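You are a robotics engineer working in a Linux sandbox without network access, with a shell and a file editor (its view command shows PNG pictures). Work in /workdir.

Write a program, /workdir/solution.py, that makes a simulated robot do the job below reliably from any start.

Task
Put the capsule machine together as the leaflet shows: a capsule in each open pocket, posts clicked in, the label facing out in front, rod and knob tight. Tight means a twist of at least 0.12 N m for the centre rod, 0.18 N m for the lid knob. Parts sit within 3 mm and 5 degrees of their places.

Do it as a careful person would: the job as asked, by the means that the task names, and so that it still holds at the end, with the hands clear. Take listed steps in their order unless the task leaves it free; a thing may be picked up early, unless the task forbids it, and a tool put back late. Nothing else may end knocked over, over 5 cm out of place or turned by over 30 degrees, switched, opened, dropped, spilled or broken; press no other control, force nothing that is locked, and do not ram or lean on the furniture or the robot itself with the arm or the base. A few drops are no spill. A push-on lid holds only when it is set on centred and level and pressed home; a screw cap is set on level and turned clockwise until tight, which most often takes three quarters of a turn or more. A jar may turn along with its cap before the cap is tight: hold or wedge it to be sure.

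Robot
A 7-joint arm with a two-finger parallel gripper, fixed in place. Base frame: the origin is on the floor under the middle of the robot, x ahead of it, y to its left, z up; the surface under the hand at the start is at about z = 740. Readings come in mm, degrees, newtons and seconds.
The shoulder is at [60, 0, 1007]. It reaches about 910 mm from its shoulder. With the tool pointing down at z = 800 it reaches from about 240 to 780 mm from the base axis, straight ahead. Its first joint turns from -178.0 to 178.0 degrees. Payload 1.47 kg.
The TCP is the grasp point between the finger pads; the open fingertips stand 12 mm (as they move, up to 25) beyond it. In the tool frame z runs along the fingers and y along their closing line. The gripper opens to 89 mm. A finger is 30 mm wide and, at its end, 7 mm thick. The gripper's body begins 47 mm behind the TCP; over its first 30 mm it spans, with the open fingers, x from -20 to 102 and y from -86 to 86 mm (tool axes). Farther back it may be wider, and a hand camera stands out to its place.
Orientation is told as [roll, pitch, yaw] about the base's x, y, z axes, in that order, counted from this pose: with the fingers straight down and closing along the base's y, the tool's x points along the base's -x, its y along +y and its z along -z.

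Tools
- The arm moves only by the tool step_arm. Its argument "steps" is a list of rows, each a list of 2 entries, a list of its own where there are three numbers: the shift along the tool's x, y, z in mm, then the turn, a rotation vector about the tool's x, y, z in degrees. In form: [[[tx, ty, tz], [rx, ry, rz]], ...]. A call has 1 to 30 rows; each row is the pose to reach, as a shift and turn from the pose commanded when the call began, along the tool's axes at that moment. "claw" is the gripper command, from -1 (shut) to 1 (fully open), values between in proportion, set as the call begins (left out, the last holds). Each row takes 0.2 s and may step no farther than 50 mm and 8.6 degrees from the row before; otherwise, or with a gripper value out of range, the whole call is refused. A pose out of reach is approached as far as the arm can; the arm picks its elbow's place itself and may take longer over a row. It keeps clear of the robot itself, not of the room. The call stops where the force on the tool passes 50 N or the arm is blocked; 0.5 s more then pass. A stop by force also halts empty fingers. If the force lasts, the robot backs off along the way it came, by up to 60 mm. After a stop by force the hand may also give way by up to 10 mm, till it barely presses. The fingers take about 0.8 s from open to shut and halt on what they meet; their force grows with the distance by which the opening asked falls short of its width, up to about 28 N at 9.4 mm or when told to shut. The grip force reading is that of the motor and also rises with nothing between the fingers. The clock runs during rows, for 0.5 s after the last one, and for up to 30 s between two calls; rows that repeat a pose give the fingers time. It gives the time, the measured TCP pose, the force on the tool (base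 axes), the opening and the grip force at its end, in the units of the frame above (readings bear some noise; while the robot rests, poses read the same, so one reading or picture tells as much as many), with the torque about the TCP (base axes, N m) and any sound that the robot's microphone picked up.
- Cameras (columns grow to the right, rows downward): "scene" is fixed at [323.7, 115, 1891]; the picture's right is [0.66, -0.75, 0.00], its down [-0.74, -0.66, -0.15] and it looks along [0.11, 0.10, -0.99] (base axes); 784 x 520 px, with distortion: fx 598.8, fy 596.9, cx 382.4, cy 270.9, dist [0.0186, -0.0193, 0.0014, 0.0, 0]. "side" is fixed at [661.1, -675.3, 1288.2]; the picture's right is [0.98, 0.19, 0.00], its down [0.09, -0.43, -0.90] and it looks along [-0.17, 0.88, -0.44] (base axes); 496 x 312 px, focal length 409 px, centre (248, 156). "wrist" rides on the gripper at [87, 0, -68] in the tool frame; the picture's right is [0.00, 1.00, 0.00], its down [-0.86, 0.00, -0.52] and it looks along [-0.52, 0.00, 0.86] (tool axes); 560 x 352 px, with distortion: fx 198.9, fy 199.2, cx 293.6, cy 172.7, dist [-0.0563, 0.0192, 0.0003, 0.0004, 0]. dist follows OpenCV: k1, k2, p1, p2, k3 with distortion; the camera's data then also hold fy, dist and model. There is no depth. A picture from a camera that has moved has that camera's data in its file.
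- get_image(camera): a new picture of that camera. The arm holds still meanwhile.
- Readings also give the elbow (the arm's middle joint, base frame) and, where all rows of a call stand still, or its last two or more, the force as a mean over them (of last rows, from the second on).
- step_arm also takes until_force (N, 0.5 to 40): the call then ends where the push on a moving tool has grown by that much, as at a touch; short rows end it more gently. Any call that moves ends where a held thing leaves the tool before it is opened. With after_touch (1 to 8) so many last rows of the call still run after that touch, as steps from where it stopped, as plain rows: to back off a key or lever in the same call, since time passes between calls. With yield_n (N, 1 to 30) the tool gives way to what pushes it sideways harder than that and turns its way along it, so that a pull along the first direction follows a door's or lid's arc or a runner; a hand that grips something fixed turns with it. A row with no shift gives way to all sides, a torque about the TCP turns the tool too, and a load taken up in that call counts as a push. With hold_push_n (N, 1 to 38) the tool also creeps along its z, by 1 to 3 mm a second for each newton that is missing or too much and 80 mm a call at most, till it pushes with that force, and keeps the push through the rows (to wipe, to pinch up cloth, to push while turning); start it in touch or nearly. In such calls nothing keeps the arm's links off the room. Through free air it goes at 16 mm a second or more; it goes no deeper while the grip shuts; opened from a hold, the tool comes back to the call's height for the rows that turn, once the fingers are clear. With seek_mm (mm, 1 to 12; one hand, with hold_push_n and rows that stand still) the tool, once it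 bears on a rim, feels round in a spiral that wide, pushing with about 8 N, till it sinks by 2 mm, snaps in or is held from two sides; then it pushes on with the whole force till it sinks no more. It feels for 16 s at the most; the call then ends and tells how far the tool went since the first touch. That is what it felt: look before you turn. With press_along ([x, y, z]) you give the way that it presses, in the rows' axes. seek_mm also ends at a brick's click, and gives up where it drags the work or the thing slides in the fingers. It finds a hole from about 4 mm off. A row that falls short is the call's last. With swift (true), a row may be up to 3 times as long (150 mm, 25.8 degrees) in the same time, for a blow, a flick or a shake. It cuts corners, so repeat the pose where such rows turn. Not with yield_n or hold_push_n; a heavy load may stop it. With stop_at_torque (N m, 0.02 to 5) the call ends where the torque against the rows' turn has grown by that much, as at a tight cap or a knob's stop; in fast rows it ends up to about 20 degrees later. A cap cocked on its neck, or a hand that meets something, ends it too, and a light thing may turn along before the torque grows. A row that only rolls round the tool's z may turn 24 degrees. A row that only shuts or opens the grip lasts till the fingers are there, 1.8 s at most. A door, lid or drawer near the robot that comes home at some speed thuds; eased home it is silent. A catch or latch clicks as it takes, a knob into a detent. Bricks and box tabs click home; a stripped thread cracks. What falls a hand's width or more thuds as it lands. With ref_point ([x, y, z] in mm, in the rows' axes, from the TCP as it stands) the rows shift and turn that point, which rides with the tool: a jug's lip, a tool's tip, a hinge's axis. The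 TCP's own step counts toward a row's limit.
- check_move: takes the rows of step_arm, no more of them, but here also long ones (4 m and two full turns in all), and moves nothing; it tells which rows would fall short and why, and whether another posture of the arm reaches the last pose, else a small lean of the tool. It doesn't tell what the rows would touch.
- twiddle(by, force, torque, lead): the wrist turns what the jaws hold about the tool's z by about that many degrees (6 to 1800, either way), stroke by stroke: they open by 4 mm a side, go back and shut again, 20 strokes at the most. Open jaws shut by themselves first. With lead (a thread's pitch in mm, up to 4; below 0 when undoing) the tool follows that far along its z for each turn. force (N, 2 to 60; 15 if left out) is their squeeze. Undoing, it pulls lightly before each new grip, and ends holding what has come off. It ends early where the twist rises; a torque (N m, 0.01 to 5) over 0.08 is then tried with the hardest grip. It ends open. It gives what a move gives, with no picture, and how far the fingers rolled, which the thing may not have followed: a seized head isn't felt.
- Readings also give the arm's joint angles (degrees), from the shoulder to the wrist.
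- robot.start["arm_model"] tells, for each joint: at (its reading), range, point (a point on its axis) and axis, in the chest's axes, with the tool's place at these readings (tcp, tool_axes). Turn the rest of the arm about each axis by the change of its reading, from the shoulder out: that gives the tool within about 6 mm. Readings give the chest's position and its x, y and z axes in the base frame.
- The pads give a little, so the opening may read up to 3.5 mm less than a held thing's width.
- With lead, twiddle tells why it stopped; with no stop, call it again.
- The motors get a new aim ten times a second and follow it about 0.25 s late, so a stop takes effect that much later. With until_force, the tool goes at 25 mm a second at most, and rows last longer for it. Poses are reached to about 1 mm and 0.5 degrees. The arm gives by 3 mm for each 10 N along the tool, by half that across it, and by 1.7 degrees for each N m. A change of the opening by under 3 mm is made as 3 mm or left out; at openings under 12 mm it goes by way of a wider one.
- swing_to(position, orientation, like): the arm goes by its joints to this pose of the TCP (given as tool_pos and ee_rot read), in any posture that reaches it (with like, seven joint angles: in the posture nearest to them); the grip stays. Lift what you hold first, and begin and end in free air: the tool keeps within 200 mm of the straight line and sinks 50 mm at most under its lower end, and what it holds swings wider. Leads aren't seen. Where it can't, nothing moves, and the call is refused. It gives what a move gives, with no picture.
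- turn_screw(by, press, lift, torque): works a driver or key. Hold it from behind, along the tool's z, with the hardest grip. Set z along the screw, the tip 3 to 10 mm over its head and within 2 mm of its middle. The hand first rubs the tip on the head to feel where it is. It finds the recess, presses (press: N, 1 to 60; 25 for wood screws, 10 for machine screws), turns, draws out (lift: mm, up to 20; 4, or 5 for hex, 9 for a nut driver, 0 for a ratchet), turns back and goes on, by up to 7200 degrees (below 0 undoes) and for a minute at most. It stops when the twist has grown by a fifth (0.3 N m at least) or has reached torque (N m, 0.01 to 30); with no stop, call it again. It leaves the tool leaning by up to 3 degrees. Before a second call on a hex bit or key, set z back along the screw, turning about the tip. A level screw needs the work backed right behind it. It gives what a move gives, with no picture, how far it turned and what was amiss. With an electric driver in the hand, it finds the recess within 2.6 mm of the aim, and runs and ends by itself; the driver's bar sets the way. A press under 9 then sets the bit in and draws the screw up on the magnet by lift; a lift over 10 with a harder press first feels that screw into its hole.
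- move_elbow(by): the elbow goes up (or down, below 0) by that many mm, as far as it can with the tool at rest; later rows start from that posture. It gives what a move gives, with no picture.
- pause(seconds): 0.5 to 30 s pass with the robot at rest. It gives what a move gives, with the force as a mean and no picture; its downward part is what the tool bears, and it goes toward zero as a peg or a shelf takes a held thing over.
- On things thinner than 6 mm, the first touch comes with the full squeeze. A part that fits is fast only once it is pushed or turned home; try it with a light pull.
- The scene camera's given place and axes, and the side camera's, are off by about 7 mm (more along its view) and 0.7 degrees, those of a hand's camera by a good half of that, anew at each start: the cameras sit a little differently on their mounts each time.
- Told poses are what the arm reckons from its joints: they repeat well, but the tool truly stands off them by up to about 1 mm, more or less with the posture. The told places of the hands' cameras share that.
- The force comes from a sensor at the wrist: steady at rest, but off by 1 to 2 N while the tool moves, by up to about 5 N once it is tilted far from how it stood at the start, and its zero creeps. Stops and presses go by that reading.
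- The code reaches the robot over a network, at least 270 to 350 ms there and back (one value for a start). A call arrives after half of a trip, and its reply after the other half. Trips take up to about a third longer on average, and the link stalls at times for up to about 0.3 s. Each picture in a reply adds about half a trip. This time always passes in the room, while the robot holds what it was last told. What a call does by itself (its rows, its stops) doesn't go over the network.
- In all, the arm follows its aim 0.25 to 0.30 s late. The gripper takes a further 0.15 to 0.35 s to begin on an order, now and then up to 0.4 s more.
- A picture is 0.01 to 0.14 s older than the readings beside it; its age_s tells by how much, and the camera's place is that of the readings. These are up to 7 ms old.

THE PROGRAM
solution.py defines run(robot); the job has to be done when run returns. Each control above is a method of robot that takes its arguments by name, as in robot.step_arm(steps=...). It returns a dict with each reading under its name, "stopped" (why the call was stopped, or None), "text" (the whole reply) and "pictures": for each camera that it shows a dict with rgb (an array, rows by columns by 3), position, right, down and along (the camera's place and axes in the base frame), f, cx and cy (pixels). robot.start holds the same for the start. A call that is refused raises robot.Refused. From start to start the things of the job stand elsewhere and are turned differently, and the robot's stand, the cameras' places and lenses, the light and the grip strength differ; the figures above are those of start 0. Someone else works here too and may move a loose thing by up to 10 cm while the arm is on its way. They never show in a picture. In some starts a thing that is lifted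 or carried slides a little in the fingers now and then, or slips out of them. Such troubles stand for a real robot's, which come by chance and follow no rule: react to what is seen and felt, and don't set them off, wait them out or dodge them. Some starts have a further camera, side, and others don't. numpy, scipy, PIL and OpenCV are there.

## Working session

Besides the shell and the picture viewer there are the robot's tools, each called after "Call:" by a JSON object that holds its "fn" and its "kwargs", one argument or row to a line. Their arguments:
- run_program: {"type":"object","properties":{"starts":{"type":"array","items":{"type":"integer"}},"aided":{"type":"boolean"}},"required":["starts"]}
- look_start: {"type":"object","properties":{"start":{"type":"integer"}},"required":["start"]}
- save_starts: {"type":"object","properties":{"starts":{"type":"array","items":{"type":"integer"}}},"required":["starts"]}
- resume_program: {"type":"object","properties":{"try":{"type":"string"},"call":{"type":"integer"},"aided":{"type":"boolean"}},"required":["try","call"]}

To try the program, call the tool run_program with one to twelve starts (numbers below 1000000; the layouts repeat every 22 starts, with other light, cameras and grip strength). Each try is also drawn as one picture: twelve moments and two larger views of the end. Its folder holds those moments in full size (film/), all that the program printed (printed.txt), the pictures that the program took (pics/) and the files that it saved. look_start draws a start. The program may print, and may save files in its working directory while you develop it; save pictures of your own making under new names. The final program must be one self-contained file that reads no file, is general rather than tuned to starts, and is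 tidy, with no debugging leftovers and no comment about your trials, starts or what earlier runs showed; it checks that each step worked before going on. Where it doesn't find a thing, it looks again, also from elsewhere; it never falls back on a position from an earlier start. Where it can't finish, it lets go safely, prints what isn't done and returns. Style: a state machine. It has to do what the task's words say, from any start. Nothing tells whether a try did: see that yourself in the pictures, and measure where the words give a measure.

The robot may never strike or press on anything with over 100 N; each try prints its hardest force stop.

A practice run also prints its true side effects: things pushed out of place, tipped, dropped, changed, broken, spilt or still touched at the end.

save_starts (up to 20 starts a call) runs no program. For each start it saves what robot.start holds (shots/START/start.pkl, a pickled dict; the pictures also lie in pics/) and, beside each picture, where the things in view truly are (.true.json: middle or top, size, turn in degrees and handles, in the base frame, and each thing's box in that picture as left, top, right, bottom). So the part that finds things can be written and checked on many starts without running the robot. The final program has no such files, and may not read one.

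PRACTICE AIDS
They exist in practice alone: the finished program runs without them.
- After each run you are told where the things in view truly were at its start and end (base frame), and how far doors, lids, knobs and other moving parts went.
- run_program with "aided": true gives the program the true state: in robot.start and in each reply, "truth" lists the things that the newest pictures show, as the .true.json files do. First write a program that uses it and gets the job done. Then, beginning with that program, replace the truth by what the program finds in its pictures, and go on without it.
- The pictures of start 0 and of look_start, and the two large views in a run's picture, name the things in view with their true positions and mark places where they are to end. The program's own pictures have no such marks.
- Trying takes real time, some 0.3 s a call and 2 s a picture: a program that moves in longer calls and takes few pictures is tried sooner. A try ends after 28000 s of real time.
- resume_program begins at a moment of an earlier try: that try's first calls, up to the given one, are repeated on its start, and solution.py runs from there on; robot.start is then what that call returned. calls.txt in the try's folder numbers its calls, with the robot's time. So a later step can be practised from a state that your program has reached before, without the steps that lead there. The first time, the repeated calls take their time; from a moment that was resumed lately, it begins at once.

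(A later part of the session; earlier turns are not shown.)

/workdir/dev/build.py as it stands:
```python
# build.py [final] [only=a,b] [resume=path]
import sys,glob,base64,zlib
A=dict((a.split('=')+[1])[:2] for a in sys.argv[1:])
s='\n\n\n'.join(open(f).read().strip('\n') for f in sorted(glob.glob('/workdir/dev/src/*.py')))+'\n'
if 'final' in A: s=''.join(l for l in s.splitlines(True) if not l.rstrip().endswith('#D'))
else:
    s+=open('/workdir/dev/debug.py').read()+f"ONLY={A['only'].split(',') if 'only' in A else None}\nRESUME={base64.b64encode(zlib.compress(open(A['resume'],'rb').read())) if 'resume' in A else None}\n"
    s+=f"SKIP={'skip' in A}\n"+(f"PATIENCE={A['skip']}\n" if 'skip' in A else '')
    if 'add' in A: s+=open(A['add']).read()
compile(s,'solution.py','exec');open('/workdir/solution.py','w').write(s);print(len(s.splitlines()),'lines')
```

Call:
{"fn": "run_program", "kwargs": {
  "starts": [162,163,164,165,166,167,168,169,170,171,172,173],
  "aided": false
}}

```text
start 162: the program ran to its end; ended at 1308 s after 541 calls; force stops 0; side effects: none; picture: runs/036_start162/film.png
truly, at the start (base frame, mm): machine body middle [552.0, 287.0, 790.0], turned -132.0 degrees; coin drawer middle [452.0, 170.0, 777.0], turned 117.0 degrees; coin mechanism middle [570.0, 98.0, 769.0], turned -57.0 degrees; deck plate middle [431.0, 462.0, 754.0], turned -145.0 degrees; capsule wheel middle [310.0, 319.0, 755.0], turned 122.0 degrees; brush plate middle [373.0, 106.0, 755.0], turned 52.0 degrees; toy capsule middle [546.0, 29.0, 756.0], turned -25.0 degrees; toy capsule middle [647.0, -94.0, 756.0], turned -47.0 degrees; toy capsule middle [666.0, -26.0, 756.0], turned -67.0 degrees; plain pane middle [256.0, 619.0, 797.0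], turned 31.0 degrees; plain pane middle [276.0, 586.0, 797.0], turned 31.0 degrees; plain pane middle [295.0, 554.0, 797.0], turned 31.0 degrees; front pane middle [315.0, 521.0, 797.0], turned 31.0 degrees; machine lid middle [864.0, 63.0, 753.0], turned 93.0 degrees; corner post middle [155.0, 554.0, 806.0], turned -59.0 degrees; corner post middle [184.0, 507.0, 806.0], turned -59.0 degrees
truly, at the end (base frame, mm): machine body middle [552.0, 287.0, 790.0], turned -132.0 degrees; coin drawer middle [565.0, 317.0, 788.0], turned -132.0 degrees; coin mechanism middle [516.0, 360.0, 811.0], turned -132.0 degrees; deck plate middle [554.0, 285.0, 848.0], turned -132.0 degrees; capsule wheel middle [554.0, 285.0, 854.0], turned 138.0 degrees; brush plate middle [529.0, 257.0, 858.0], turned -132.0 degrees; toy capsule middle [578.0, 312.0, 855.0], turned 22.0 degrees; toy capsule middle [527.0, 311.0, 855.0], turned 75.0 degrees; toy capsule middle [580.0, 261.0, 855.0], turned -80.0 degrees; plain pane middle [601.0, 338.0, 889.0], turned -42.0 degrees; plain pane middle [607.0, 238.0, 889.0], turned 48.0 degrees; plain pane middle [505.0, 233.0, 889.0], turned -42.0 degrees; front pane middle [501.0, 334.0, 889.0], turned -132.0 degrees; machine lid middle [553.0, 285.0, 946.0], turned 48.0 degrees; corner post middle [559.0, 185.0, 884.0], turned -132.0 degrees; corner post middle [453.0, 280.0, 884.0], turned -132.0 degrees
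centre rod: tight at 0.20 N m
lid knob: tight at 0.31 N m
The capsule machine is assembled.
END calls 541 clock 1308 cpu 45

start 163: the program ran to its end; ended at 1434 s after 648 calls; force stops 0; side effects: none; picture: runs/036_start163/film.png
truly, at the start (base frame, mm): machine body middle [530.0, -111.0, 790.0], turned -85.0 degrees; coin drawer middle [373.0, -209.0, 777.0], turned -118.0 degrees; coin mechanism middle [419.0, -321.0, 769.0], turned 124.0 degrees; deck plate middle [645.0, 90.0, 754.0], turned 90.0 degrees; capsule wheel middle [378.0, 69.0, 755.0], turned 5.0 degrees; brush plate middle [642.0, -360.0, 755.0], turned -44.0 degrees; toy capsule middle [341.0, -378.0, 756.0], turned 85.0 degrees; toy capsule middle [500.0, -347.0, 756.0], turned -98.0 degrees; toy capsule middle [398.0, -396.0, 756.0], turned -86.0 degrees; plain pane middle [592.0, 327.0, 797.0], turned -9.0 degrees; plain pane middle [586.0, 290.0, 797.0], turned -9.0 degrees; plain pane middle [580.0, 252.0, 797.0], turned -9.0 degrees; front pane middle [574.0, 215.0, 797.0], turned -9.0 degrees; machine lid middle [570.0, -573.0, 753.0], turned 35.0 degrees; corner post middle [473.0, 343.0, 806.0], turned -99.0 degrees; corner post middle [464.0, 289.0, 806.0], turned -99.0 degrees
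truly, at the end (base frame, mm): machine body middle [530.0, -111.0, 790.0], turned -85.0 degrees; coin drawer middle [518.0, -80.0, 788.0], turned -85.0 degrees; coin mechanism middle [452.0, -88.0, 811.0], turned -85.0 degrees; capsule wheel middle [532.0, -111.0, 854.0], turned 5.0 degrees; brush plate middle [535.0, -149.0, 858.0], turned -85.0 degrees; toy capsule middle [530.0, -75.0, 855.0], turned 60.0 degrees; toy capsule middle [569.0, -108.0, 855.0], turned -33.0 degrees; toy capsule middle [497.0, -113.0, 855.0], turned -51.0 degrees; plain pane middle [526.0, -41.0, 889.0], turned 5.0 degrees; plain pane middle [604.0, -105.0, 889.0], turned -85.0 degrees; plain pane middle [539.0, -182.0, 889.0], turned 5.0 degrees; front pane middle [461.0, -117.0, 889.0], turned -85.0 degrees; machine lid middle [533.0, -111.0, 946.0], turned 95.0 degrees; corner post middle [610.0, -175.0, 884.0], turned -175.0 degrees; corner post middle [468.0, -188.0, 884.0], turned -85.0 degrees; corner post middle [597.0, -34.0, 884.0], turned -175.0 degrees
deck plate: it does not go in
deck plate: it does not go in
deck plate: it was put down for a new grip
centre rod: tight at 0.21 N m
lid knob: tight at 0.30 N m
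The capsule machine is assembled.
END calls 648 clock 1434 cpu 50

start 164: the program ran to its end; ended at 1373 s after 565 calls; force stops 0; side effects: none; picture: runs/036_start164/film.png
truly, at the start (base frame, mm): machine body middle [486.0, -201.0, 790.0], turned -93.0 degrees; coin drawer middle [352.0, -352.0, 777.0], turned 96.0 degrees; coin mechanism middle [309.0, -163.0, 769.0], turned 176.0 degrees; deck plate middle [585.0, -19.0, 754.0], turned -81.0 degrees; capsule wheel middle [394.0, -19.0, 755.0], turned -160.0 degrees; brush plate middle [478.0, -346.0, 762.0], turned -116.0 degrees; toy capsule middle [335.0, -514.0, 756.0], turned 129.0 degrees; toy capsule middle [439.0, -614.0, 756.0], turned -60.0 degrees; toy capsule middle [454.0, -529.0, 756.0], turned 6.0 degrees; plain pane middle [617.0, 212.0, 797.0], turned -6.0 degrees; plain pane middle [613.0, 174.0, 797.0], turned -6.0 degrees; plain pane middle [609.0, 136.0, 797.0], turned -6.0 degrees; front pane middle [605.0, 98.0, 797.0], turned -6.0 degrees; machine lid middle [654.0, -553.0, 753.0], turned 9.0 degrees; corner post middle [497.0, 220.0, 806.0], turned -96.0 degrees; corner post middle [491.0, 166.0, 806.0], turned -96.0 degrees
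truly, at the end (base frame, mm): machine body middle [486.0, -201.0, 790.0], turned -93.0 degrees; coin drawer middle [479.0, -169.0, 787.0], turned 87.0 degrees; coin mechanism middle [412.0, -167.0, 811.0], turned -93.0 degrees; capsule wheel middle [489.0, -201.0, 854.0], turned 177.0 degrees; brush plate middle [487.0, -240.0, 858.0], turned -93.0 degrees; toy capsule middle [526.0, -202.0, 855.0], turned -157.0 degrees; toy capsule middle [453.0, -199.0, 855.0], turned -33.0 degrees; toy capsule middle [491.0, -167.0, 855.0], turned -26.0 degrees; plain pane middle [492.0, -129.0, 889.0], turned -3.0 degrees; plain pane middle [559.0, -204.0, 889.0], turned -93.0 degrees; plain pane middle [486.0, -272.0, 890.0], turned -3.0 degrees; front pane middle [419.0, -197.0, 889.0], turned -93.0 degrees; machine lid middle [490.0, -200.0, 946.0], turned 87.0 degrees; corner post middle [557.0, -275.0, 884.0], turned -93.0 degrees; corner post middle [415.0, -268.0, 884.0], turned -92.0 degrees; corner post middle [563.0, -133.0, 884.0], turned -93.0 degrees
centre rod: tight at 0.19 N m
lid knob: tight at 0.29 N m
The capsule machine is assembled.
END calls 565 clock 1373 cpu 64

start 165: the program ran to its end; ended at 1442 s after 552 calls; force stops 0; side effects: none; picture: runs/036_start165/film.png
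truly, at the start (base frame, mm): machine body middle [548.0, 324.0, 790.0], turned -139.0 degrees; coin drawer middle [784.0, 290.0, 777.0], turned 46.0 degrees; coin mechanism middle [474.0, 171.0, 769.0], turned 30.0 degrees; deck plate middle [499.0, 536.0, 754.0], turned -46.0 degrees; capsule wheel middle [385.0, 228.0, 755.0], turned -134.0 degrees; brush plate middle [547.0, 99.0, 755.0], turned -51.0 degrees; toy capsule middle [651.0, 89.0, 756.0], turned -48.0 degrees; toy capsule middle [729.0, 128.0, 756.0], turned -7.0 degrees; toy capsule middle [613.0, -21.0, 756.0], turned -48.0 degrees; plain pane middle [219.0, 628.0, 797.0], turned 60.0 degrees; plain pane middle [252.0, 609.0, 797.0], turned 60.0 degrees; plain pane middle [284.0, 589.0, 797.0], turned 60.0 degrees; front pane middle [317.0, 570.0, 797.0], turned 60.0 degrees; machine lid middle [911.0, 143.0, 753.0], turned -39.0 degrees; corner post middle [162.0, 522.0, 806.0], turned -30.0 degrees; corner post middle [209.0, 494.0, 806.0], turned -30.0 degrees
truly, at the end (base frame, mm): machine body middle [548.0, 324.0, 790.0], turned -139.0 degrees; coin drawer middle [567.0, 352.0, 788.0], turned 41.0 degrees; coin mechanism middle [521.0, 402.0, 811.0], turned -139.0 degrees; deck plate middle [550.0, 321.0, 848.0], turned -139.0 degrees; capsule wheel middle [549.0, 321.0, 854.0], turned -49.0 degrees; brush plate middle [521.0, 296.0, 858.0], turned -139.0 degrees; toy capsule middle [577.0, 344.0, 855.0], turned -23.0 degrees; toy capsule middle [574.0, 294.0, 855.0], turned -41.0 degrees; toy capsule middle [526.0, 349.0, 855.0], turned 68.0 degrees; plain pane middle [603.0, 370.0, 889.0], turned -49.0 degrees; plain pane middle [597.0, 269.0, 889.0], turned 41.0 degrees; plain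 pane middle [496.0, 277.0, 889.0], turned -49.0 degrees; front pane middle [504.0, 377.0, 890.0], turned -139.0 degrees; machine lid middle [549.0, 323.0, 946.0], turned 41.0 degrees; corner post middle [542.0, 222.0, 884.0], turned -49.0 degrees; corner post middle [449.0, 330.0, 884.0], turned -49.0 degrees
centre rod: tight at 0.16 N m
front pane: it was put down for a new grip
lid knob: tight at 0.26 N m
The capsule machine is assembled.
END calls 552 clock 1442 cpu 46

start 166: the program ran to its end; ended at 1705 s after 714 calls; force stops 0; side effects: none; picture: runs/036_start166/film.png
truly, at the start (base frame, mm): machine body middle [503.0, 262.0, 790.0], turned -47.0 degrees; coin drawer middle [665.0, 338.0, 777.0], turned -43.0 degrees; coin mechanism middle [564.0, 106.0, 769.0], turned -124.0 degrees; deck plate middle [466.0, 475.0, 754.0], turned -122.0 degrees; capsule wheel middle [310.0, 345.0, 755.0], turned 113.0 degrees; brush plate middle [390.0, 134.0, 755.0], turned 51.0 degrees; toy capsule middle [605.0, -24.0, 756.0], turned -42.0 degrees; toy capsule middle [636.0, -124.0, 756.0], turned -69.0 degrees; toy capsule middle [681.0, -27.0, 756.0], turned -73.0 degrees; plain pane middle [273.0, 649.0, 797.0], turned 35.0 degrees; plain pane middle [295.0, 618.0, 797.0], turned 35.0 degrees; plain pane middle [317.0, 587.0, 797.0], turned 35.0 degrees; front pane middle [338.0, 555.0, 797.0], turned 35.0 degrees; machine lid middle [845.0, 90.0, 753.0], turned 57.0 degrees; corner post middle [177.0, 577.0, 806.0], turned -55.0 degrees; corner post middle [209.0, 532.0, 806.0], turned -55.0 degrees
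truly, at the end (base frame, mm): machine body middle [503.0, 262.0, 790.0], turned -47.0 degrees; coin drawer middle [476.0, 279.0, 788.0], turned -47.0 degrees; coin mechanism middle [428.0, 232.0, 811.0], turned -47.0 degrees; deck plate middle [506.0, 263.0, 848.0], turned -47.0 degrees; capsule wheel middle [506.0, 263.0, 854.0], turned 133.0 degrees; brush plate middle [532.0, 235.0, 858.0], turned -47.0 degrees; toy capsule middle [478.0, 240.0, 855.0], turned -17.0 degrees; toy capsule middle [480.0, 291.0, 855.0], turned -101.0 degrees; toy capsule middle [531.0, 289.0, 855.0], turned -1.0 degrees; plain pane middle [457.0, 315.0, 889.0], turned 43.0 degrees; plain pane middle [557.0, 312.0, 889.0], turned -47.0 degrees; plain pane middle [554.0, 212.0, 889.0], turned 44.0 degrees; front pane middle [454.0, 215.0, 889.0], turned -47.0 degrees; machine lid middle [506.0, 264.0, 946.0], turned 133.0 degrees; corner post middle [606.0, 261.0, 884.0], turned -47.0 degrees; corner post middle [503.0, 163.0, 884.0], turned -47.0 degrees
centre rod: tight at 0.19 N m
plain pane 2: it slipped out of the fingers
plain pane 3: it slipped out of the fingers
plain pane 3: it lies flat and was slid along
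plain pane 3: it slipped out of the fingers
plain pane 3: it lies flat and was slid along
lid knob: tight at 0.34 N m
The capsule machine is assembled.
END calls 714 clock 1704 cpu 82

start 167: the program ran to its end; ended at 1421 s after 600 calls; force stops 0; side effects: none; picture: runs/036_start167/film.png
truly, at the start (base frame, mm): machine body middle [500.0, -149.0, 790.0], turned -176.0 degrees; coin drawer middle [304.0, -182.0, 777.0], turned 76.0 degrees; coin mechanism middle [381.0, -282.0, 769.0], turned 9.0 degrees; deck plate middle [561.0, 28.0, 754.0], turned -95.0 degrees; capsule wheel middle [364.0, 21.0, 755.0], turned -98.0 degrees; brush plate middle [566.0, -265.0, 755.0], turned -95.0 degrees; toy capsule middle [266.0, -439.0, 756.0], turned -174.0 degrees; toy capsule middle [389.0, -516.0, 756.0], turned -87.0 degrees; toy capsule middle [296.0, -378.0, 756.0], turned -85.0 degrees; plain pane middle [540.0, 285.0, 797.0], turned 13.0 degrees; plain pane middle [549.0, 248.0, 797.0], turned 13.0 degrees; plain pane middle [557.0, 211.0, 797.0], turned 13.0 degrees; front pane middle [565.0, 174.0, 797.0], turned 13.0 degrees; machine lid middle [549.0, -588.0, 753.0], turned -169.0 degrees; corner post middle [424.0, 255.0, 806.0], turned -77.0 degrees; corner post middle [436.0, 201.0, 806.0], turned -77.0 degrees
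truly, at the end (base frame, mm): machine body middle [500.0, -149.0, 790.0], turned -176.0 degrees; coin drawer middle [531.0, -139.0, 788.0], turned -176.0 degrees; coin mechanism middle [525.0, -72.0, 811.0], turned -176.0 degrees; deck plate middle [500.0, -152.0, 848.0], turned -176.0 degrees; capsule wheel middle [501.0, -152.0, 854.0], turned -86.0 degrees; brush plate middle [463.0, -154.0, 858.0], turned -176.0 degrees; toy capsule middle [535.0, -150.0, 855.0], turned -110.0 degrees; toy capsule middle [502.0, -188.0, 855.0], turned -83.0 degrees; toy capsule middle [497.0, -116.0, 855.0], turned 39.0 degrees; plain pane middle [571.0, -147.0, 889.0], turned -86.0 degrees; plain pane middle [506.0, -223.0, 889.0], turned 4.0 degrees; plain pane middle [430.0, -156.0, 889.0], turned -86.0 degrees; front pane middle [496.0, -81.0, 889.0], turned -176.0 degrees; machine lid middle [501.0, -151.0, 946.0], turned -176.0 degrees; corner post middle [434.0, -228.0, 884.0], turned -86.0 degrees; corner post middle [424.0, -86.0, 884.0], turned -86.0 degrees
centre rod: tight at 0.19 N m
post 3: it does not go in
lid knob: tight at 0.27 N m
The capsule machine is assembled.
END calls 600 clock 1421 cpu 47

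start 168: the program ran to its end; ended at 1364 s after 580 calls; force stops 0; side effects: none; picture: runs/036_start168/film.png
truly, at the start (base frame, mm): machine body middle [449.0, -233.0, 790.0], turned -84.0 degrees; coin drawer middle [287.0, -181.0, 777.0], turned 178.0 degrees; coin mechanism middle [381.0, -400.0, 769.0], turned 99.0 degrees; deck plate middle [537.0, -36.0, 754.0], turned -96.0 degrees; capsule wheel middle [388.0, -37.0, 755.0], turned -103.0 degrees; brush plate middle [645.0, -392.0, 755.0], turned -79.0 degrees; toy capsule middle [253.0, -466.0, 756.0], turned -93.0 degrees; toy capsule middle [271.0, -539.0, 756.0], turned -121.0 degrees; toy capsule middle [466.0, -580.0, 756.0], turned 85.0 degrees; plain pane middle [467.0, 229.0, 797.0], turned -7.0 degrees; plain pane middle [462.0, 192.0, 797.0], turned -7.0 degrees; plain pane middle [457.0, 154.0, 797.0], turned -7.0 degrees; front pane middle [452.0, 116.0, 797.0], turned -7.0 degrees; machine lid middle [608.0, -546.0, 753.0], turned 177.0 degrees; corner post middle [347.0, 240.0, 806.0], turned -97.0 degrees; corner post middle [340.0, 186.0, 806.0], turned -97.0 degrees
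truly, at the end (base frame, mm): machine body middle [449.0, -233.0, 790.0], turned -84.0 degrees; coin drawer middle [437.0, -201.0, 788.0], turned 96.0 degrees; coin mechanism middle [370.0, -212.0, 811.0], turned -84.0 degrees; capsule wheel middle [451.0, -233.0, 854.0], turned -84.0 degrees; brush plate middle [455.0, -271.0, 858.0], turned -84.0 degrees; toy capsule middle [416.0, -237.0, 855.0], turned -42.0 degrees; toy capsule middle [447.0, -198.0, 855.0], turned -130.0 degrees; toy capsule middle [487.0, -229.0, 855.0], turned 1.0 degrees; plain pane middle [444.0, -162.0, 889.0], turned 6.0 degrees; plain pane middle [522.0, -226.0, 889.0], turned -84.0 degrees; plain pane middle [460.0, -303.0, 889.0], turned 6.0 degrees; front pane middle [381.0, -241.0, 889.0], turned -84.0 degrees; machine lid middle [453.0, -233.0, 946.0], turned 96.0 degrees; corner post middle [389.0, -311.0, 884.0], turned -174.0 degrees; corner post middle [515.0, -155.0, 884.0], turned -174.0 degrees; corner post middle [373.0, -170.0, 884.0], turned -174.0 degrees
centre rod: tight at 0.21 N m
lid knob: tight at 0.33 N m
The capsule machine is assembled.
END calls 580 clock 1364 cpu 46

start 169: the program ran to its end; ended at 1689 s after 720 calls; force stops 0; side effects: none; picture: runs/036_start169/film.png
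truly, at the start (base frame, mm): machine body middle [505.0, 230.0, 790.0], turned 56.0 degrees; coin drawer middle [557.0, 1.0, 777.0], turned -127.0 degrees; coin mechanism middle [698.0, -163.0, 769.0], turned 147.0 degrees; deck plate middle [449.0, 420.0, 754.0], turned -44.0 degrees; capsule wheel middle [322.0, 312.0, 755.0], turned -45.0 degrees; brush plate middle [614.0, 347.0, 755.0], turned 1.0 degrees; toy capsule middle [633.0, -84.0, 756.0], turned 141.0 degrees; toy capsule middle [774.0, -119.0, 756.0], turned -8.0 degrees; toy capsule middle [748.0, 65.0, 756.0], turned -25.0 degrees; plain pane middle [354.0, 653.0, 797.0], turned 38.0 degrees; plain pane middle [377.0, 624.0, 797.0], turned 38.0 degrees; plain pane middle [401.0, 594.0, 797.0], turned 38.0 degrees; front pane middle [424.0, 564.0, 797.0], turned 38.0 degrees; machine lid middle [929.0, -5.0, 753.0], turned -14.0 degrees; corner post middle [262.0, 576.0, 806.0], turned -52.0 degrees; corner post middle [296.0, 533.0, 806.0], turned -52.0 degrees
truly, at the end (base frame, mm): machine body middle [505.0, 230.0, 790.0], turned 56.0 degrees; coin drawer middle [495.0, 198.0, 788.0], turned -124.0 degrees; coin mechanism middle [551.0, 163.0, 811.0], turned 56.0 degrees; deck plate middle [503.0, 232.0, 848.0], turned 56.0 degrees; capsule wheel middle [504.0, 232.0, 854.0], turned -34.0 degrees; brush plate middle [525.0, 263.0, 858.0], turned 56.0 degrees; toy capsule middle [485.0, 202.0, 855.0], turned -147.0 degrees; toy capsule middle [475.0, 252.0, 855.0], turned 3.0 degrees; toy capsule middle [534.0, 212.0, 855.0], turned -74.0 degrees; plain pane middle [463.0, 172.0, 889.0], turned -34.0 degrees; plain pane middle [444.0, 270.0, 889.0], turned 56.0 degrees; plain pane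 middle [542.0, 291.0, 889.0], turned -34.0 degrees; front pane middle [562.0, 191.0, 889.0], turned 56.0 degrees; machine lid middle [504.0, 232.0, 946.0], turned 56.0 degrees; corner post middle [484.0, 330.0, 884.0], turned -34.0 degrees; corner post middle [601.0, 250.0, 884.0], turned -34.0 degrees
deck plate: it slipped out of the fingers
capsule wheel: it is not where it was seen
centre rod: tight at 0.16 N m
front pane: it slipped out of the fingers
front pane: it lies flat and was slid along
front pane: it lies flat and was slid along
lid knob: tight at 0.30 N m
The capsule machine is assembled.
END calls 720 clock 1689 cpu 69

start 170: the program ran to its end; ended at 1624 s after 707 calls; force stops 0; side effects: none; picture: runs/036_start170/film.png
truly, at the start (base frame, mm): machine body middle [506.0, 198.0, 790.0], turned -37.0 degrees; coin drawer middle [626.0, 91.0, 777.0], turned -54.0 degrees; coin mechanism middle [528.0, 29.0, 769.0], turned -121.0 degrees; deck plate middle [521.0, 454.0, 754.0], turned 58.0 degrees; capsule wheel middle [379.0, 331.0, 755.0], turned -54.0 degrees; brush plate middle [661.0, 317.0, 755.0], turned 51.0 degrees; toy capsule middle [652.0, -46.0, 756.0], turned -73.0 degrees; toy capsule middle [689.0, -96.0, 756.0], turned -67.0 degrees; toy capsule middle [716.0, 13.0, 756.0], turned -70.0 degrees; plain pane middle [326.0, 614.0, 797.0], turned 52.0 degrees; plain pane middle [356.0, 591.0, 797.0], turned 52.0 degrees; plain pane middle [386.0, 567.0, 797.0], turned 52.0 degrees; front pane middle [415.0, 543.0, 797.0], turned 52.0 degrees; machine lid middle [875.0, 82.0, 753.0], turned 163.0 degrees; corner post middle [255.0, 517.0, 806.0], turned -38.0 degrees; corner post middle [298.0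, 483.0, 806.0], turned -38.0 degrees
truly, at the end (base frame, mm): machine body middle [506.0, 198.0, 790.0], turned -37.0 degrees; coin drawer middle [475.0, 209.0, 788.0], turned -37.0 degrees; coin mechanism middle [437.0, 155.0, 811.0], turned -37.0 degrees; capsule wheel middle [508.0, 199.0, 854.0], turned -37.0 degrees; brush plate middle [538.0, 176.0, 858.0], turned -37.0 degrees; toy capsule middle [487.0, 171.0, 855.0], turned 145.0 degrees; toy capsule middle [480.0, 221.0, 855.0], turned -91.0 degrees; toy capsule middle [530.0, 226.0, 855.0], turned -138.0 degrees; plain pane middle [451.0, 242.0, 889.0], turned 53.0 degrees; plain pane middle [551.0, 257.0, 889.0], turned -37.0 degrees; plain pane middle [565.0, 157.0, 889.0], turned 53.0 degrees; front pane middle [466.0, 143.0, 889.0], turned -37.0 degrees; machine lid middle [509.0, 200.0, 946.0], turned 143.0 degrees; corner post middle [607.0, 214.0, 884.0], turned -37.0 degrees; corner post middle [522.0, 100.0, 884.0], turned -37.0 degrees; corner post middle [494.0, 299.0, 884.0], turned -37.0 degrees
deck plate: it does not go in
brush plate: it does not go in
capsule 1: it slipped out of the fingers
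capsule 1: it was put down for a new grip
centre rod: tight at 0.18 N m
lid knob: tight at 0.29 N m
The capsule machine is assembled.
END calls 707 clock 1624 cpu 103

start 171: the program ran to its end; ended at 1353 s after 539 calls; force stops 0; side effects: none; picture: runs/036_start171/film.png
truly, at the start (base frame, mm): machine body middle [491.0, -165.0, 790.0], turned -71.0 degrees; coin drawer middle [453.0, -368.0, 777.0], turned 8.0 degrees; coin mechanism middle [331.0, -186.0, 769.0], turned 47.0 degrees; deck plate middle [608.0, 55.0, 754.0], turned -92.0 degrees; capsule wheel middle [374.0, 49.0, 755.0], turned -116.0 degrees; brush plate middle [660.0, -175.0, 755.0], turned -7.0 degrees; toy capsule middle [372.0, -367.0, 756.0], turned -84.0 degrees; toy capsule middle [424.0, -528.0, 756.0], turned -53.0 degrees; toy capsule middle [321.0, -438.0, 756.0], turned -105.0 degrees; plain pane middle [593.0, 282.0, 797.0], turned 1.0 degrees; plain pane middle [594.0, 244.0, 797.0], turned 1.0 degrees; plain pane middle [594.0, 206.0, 797.0], turned 1.0 degrees; front pane middle [595.0, 168.0, 797.0], turned 1.0 degrees; machine lid middle [720.0, -501.0, 753.0], turned -158.0 degrees; corner post middle [473.0, 276.0, 806.0], turned -89.0 degrees; corner post middle [474.0, 221.0, 806.0], turned -89.0 degrees
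truly, at the end (base frame, mm): machine body middle [492.0, -165.0, 790.0], turned -71.0 degrees; coin drawer middle [473.0, -139.0, 788.0], turned -71.0 degrees; coin mechanism middle [411.0, -161.0, 811.0], turned -72.0 degrees; deck plate middle [494.0, -164.0, 848.0], turned -72.0 degrees; capsule wheel middle [494.0, -164.0, 854.0], turned -71.0 degrees; brush plate middle [505.0, -200.0, 858.0], turned -72.0 degrees; toy capsule middle [460.0, -176.0, 855.0], turned -52.0 degrees; toy capsule middle [528.0, -153.0, 855.0], turned 41.0 degrees; toy capsule middle [483.0, -130.0, 855.0], turned -116.0 degrees; plain pane middle [472.0, -97.0, 889.0], turned 19.0 degrees; plain pane middle [561.0, -141.0, 889.0], turned -71.0 degrees; plain pane middle [517.0, -232.0, 889.0], turned 19.0 degrees; front pane middle [427.0, -187.0, 889.0], turned -71.0 degrees; machine lid middle [495.0, -164.0, 946.0], turned -71.0 degrees; corner post middle [584.0, -209.0, 884.0], turned -72.0 degrees; corner post middle [449.0, -254.0, 884.0], turned -161.0 degrees
centre rod: tight at 0.18 N m
lid knob: tight at 0.30 N m
The capsule machine is assembled.
END calls 539 clock 1353 cpu 45

start 172: the program ran to its end; ended at 1674 s after 705 calls; force stops 0; side effects: none; picture: runs/036_start172/film.png
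truly, at the start (base frame, mm): machine body middle [564.0, 348.0, 790.0], turned -39.0 degrees; coin drawer middle [482.0, 199.0, 777.0], turned 17.0 degrees; coin mechanism middle [640.0, 129.0, 769.0], turned -22.0 degrees; deck plate middle [490.0, 525.0, 754.0], turned -47.0 degrees; capsule wheel middle [384.0, 416.0, 755.0], turned -50.0 degrees; brush plate middle [772.0, 200.0, 755.0], turned -66.0 degrees; toy capsule middle [609.0, 54.0, 756.0], turned -33.0 degrees; toy capsule middle [705.0, 27.0, 756.0], turned -36.0 degrees; toy capsule middle [737.0, 89.0, 756.0], turned 135.0 degrees; plain pane middle [301.0, 658.0, 797.0], turned 31.0 degrees; plain pane middle [320.0, 625.0, 797.0], turned 31.0 degrees; plain pane middle [340.0, 592.0, 797.0], turned 31.0 degrees; front pane middle [359.0, 560.0, 797.0], turned 31.0 degrees; machine lid middle [921.0, 116.0, 753.0], turned 136.0 degrees; corner post middle [200.0, 593.0, 806.0], turned -59.0 degrees; corner post middle [228.0, 545.0, 806.0], turned -59.0 degrees
truly, at the end (base frame, mm): machine body middle [564.0, 348.0, 790.0], turned -39.0 degrees; coin drawer middle [533.0, 361.0, 788.0], turned -39.0 degrees; coin mechanism middle [492.0, 307.0, 811.0], turned -39.0 degrees; deck plate middle [565.0, 349.0, 848.0], turned -39.0 degrees; capsule wheel middle [565.0, 349.0, 854.0], turned -39.0 degrees; brush plate middle [594.0, 325.0, 858.0], turned -38.0 degrees; toy capsule middle [586.0, 376.0, 855.0], turned 6.0 degrees; toy capsule middle [538.0, 372.0, 855.0], turned -73.0 degrees; toy capsule middle [543.0, 321.0, 855.0], turned -4.0 degrees; plain pane middle [510.0, 393.0, 889.0], turned 51.0 degrees; plain pane middle [610.0, 405.0, 889.0], turned -39.0 degrees; plain pane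 middle [620.0, 305.0, 889.0], turned -129.0 degrees; front pane middle [520.0, 294.0, 889.0], turned -39.0 degrees; machine lid middle [566.0, 350.0, 946.0], turned 142.0 degrees; corner post middle [665.0, 361.0, 884.0], turned -128.0 degrees; corner post middle [576.0, 250.0, 884.0], turned -38.0 degrees
capsule 1: it slipped out of the fingers
capsule 1: the fingers shut to 0.0 mm instead of 29.5 mm
centre rod: tight at 0.18 N m
plain pane 1: it slipped out of the fingers
plain pane 1: it lies flat and was slid along
plain pane 1: it lies flat and was slid along
lid knob: tight at 0.30 N m
The capsule machine is assembled.
END calls 705 clock 1674 cpu 97

start 173: the program ran to its end; ended at 1423 s after 577 calls; force stops 0; side effects: none; picture: runs/036_start173/film.png
truly, at the start (base frame, mm): machine body middle [558.0, 334.0, 790.0], turned -45.0 degrees; coin drawer middle [767.0, -140.0, 777.0], turned -144.0 degrees; coin mechanism middle [577.0, 132.0, 769.0], turned -48.0 degrees; deck plate middle [464.0, 524.0, 754.0], turned 37.0 degrees; capsule wheel middle [357.0, 382.0, 755.0], turned -41.0 degrees; brush plate middle [675.0, 231.0, 766.0], turned -88.0 degrees; toy capsule middle [549.0, 26.0, 756.0], turned -142.0 degrees; toy capsule middle [718.0, -63.0, 756.0], turned -36.0 degrees; toy capsule middle [681.0, 65.0, 756.0], turned -43.0 degrees; plain pane middle [303.0, 672.0, 797.0], turned 45.0 degrees; plain pane middle [329.0, 645.0, 797.0], turned 45.0 degrees; plain pane middle [356.0, 618.0, 797.0], turned 45.0 degrees; front pane middle [383.0, 591.0, 797.0], turned 45.0 degrees; machine lid middle [805.0, 147.0, 753.0], turned 136.0 degrees; corner post middle [220.0, 585.0, 806.0], turned -45.0 degrees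; corner post middle [259.0, 546.0, 806.0], turned -45.0 degrees
truly, at the end (base frame, mm): machine body middle [558.0, 334.0, 790.0], turned -45.0 degrees; coin drawer middle [529.0, 350.0, 788.0], turned -45.0 degrees; coin mechanism middle [483.0, 302.0, 811.0], turned -45.0 degrees; deck plate middle [560.0, 336.0, 848.0], turned -45.0 degrees; capsule wheel middle [561.0, 335.0, 854.0], turned -45.0 degrees; brush plate middle [587.0, 308.0, 858.0], turned -45.0 degrees; toy capsule middle [535.0, 361.0, 855.0], turned 172.0 degrees; toy capsule middle [587.0, 360.0, 855.0], turned 26.0 degrees; toy capsule middle [535.0, 309.0, 855.0], turned -15.0 degrees; plain pane middle [510.0, 386.0, 889.0], turned 45.0 degrees; plain pane middle [610.0, 386.0, 889.0], turned -44.0 degrees; plain pane middle [611.0, 286.0, 889.0], turned 46.0 degrees; front pane middle [510.0, 285.0, 889.0], turned -45.0 degrees; machine lid middle [560.0, 336.0, 946.0], turned 135.0 degrees; corner post middle [660.0, 336.0, 884.0], turned -45.0 degrees; corner post middle [560.0, 235.0, 884.0], turned -45.0 degrees
centre rod: tight at 0.20 N m
plain pane 3: the fingers ran into something
lid knob: tight at 0.32 N m
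The capsule machine is assembled.
END calls 577 clock 1423 cpu 46
```

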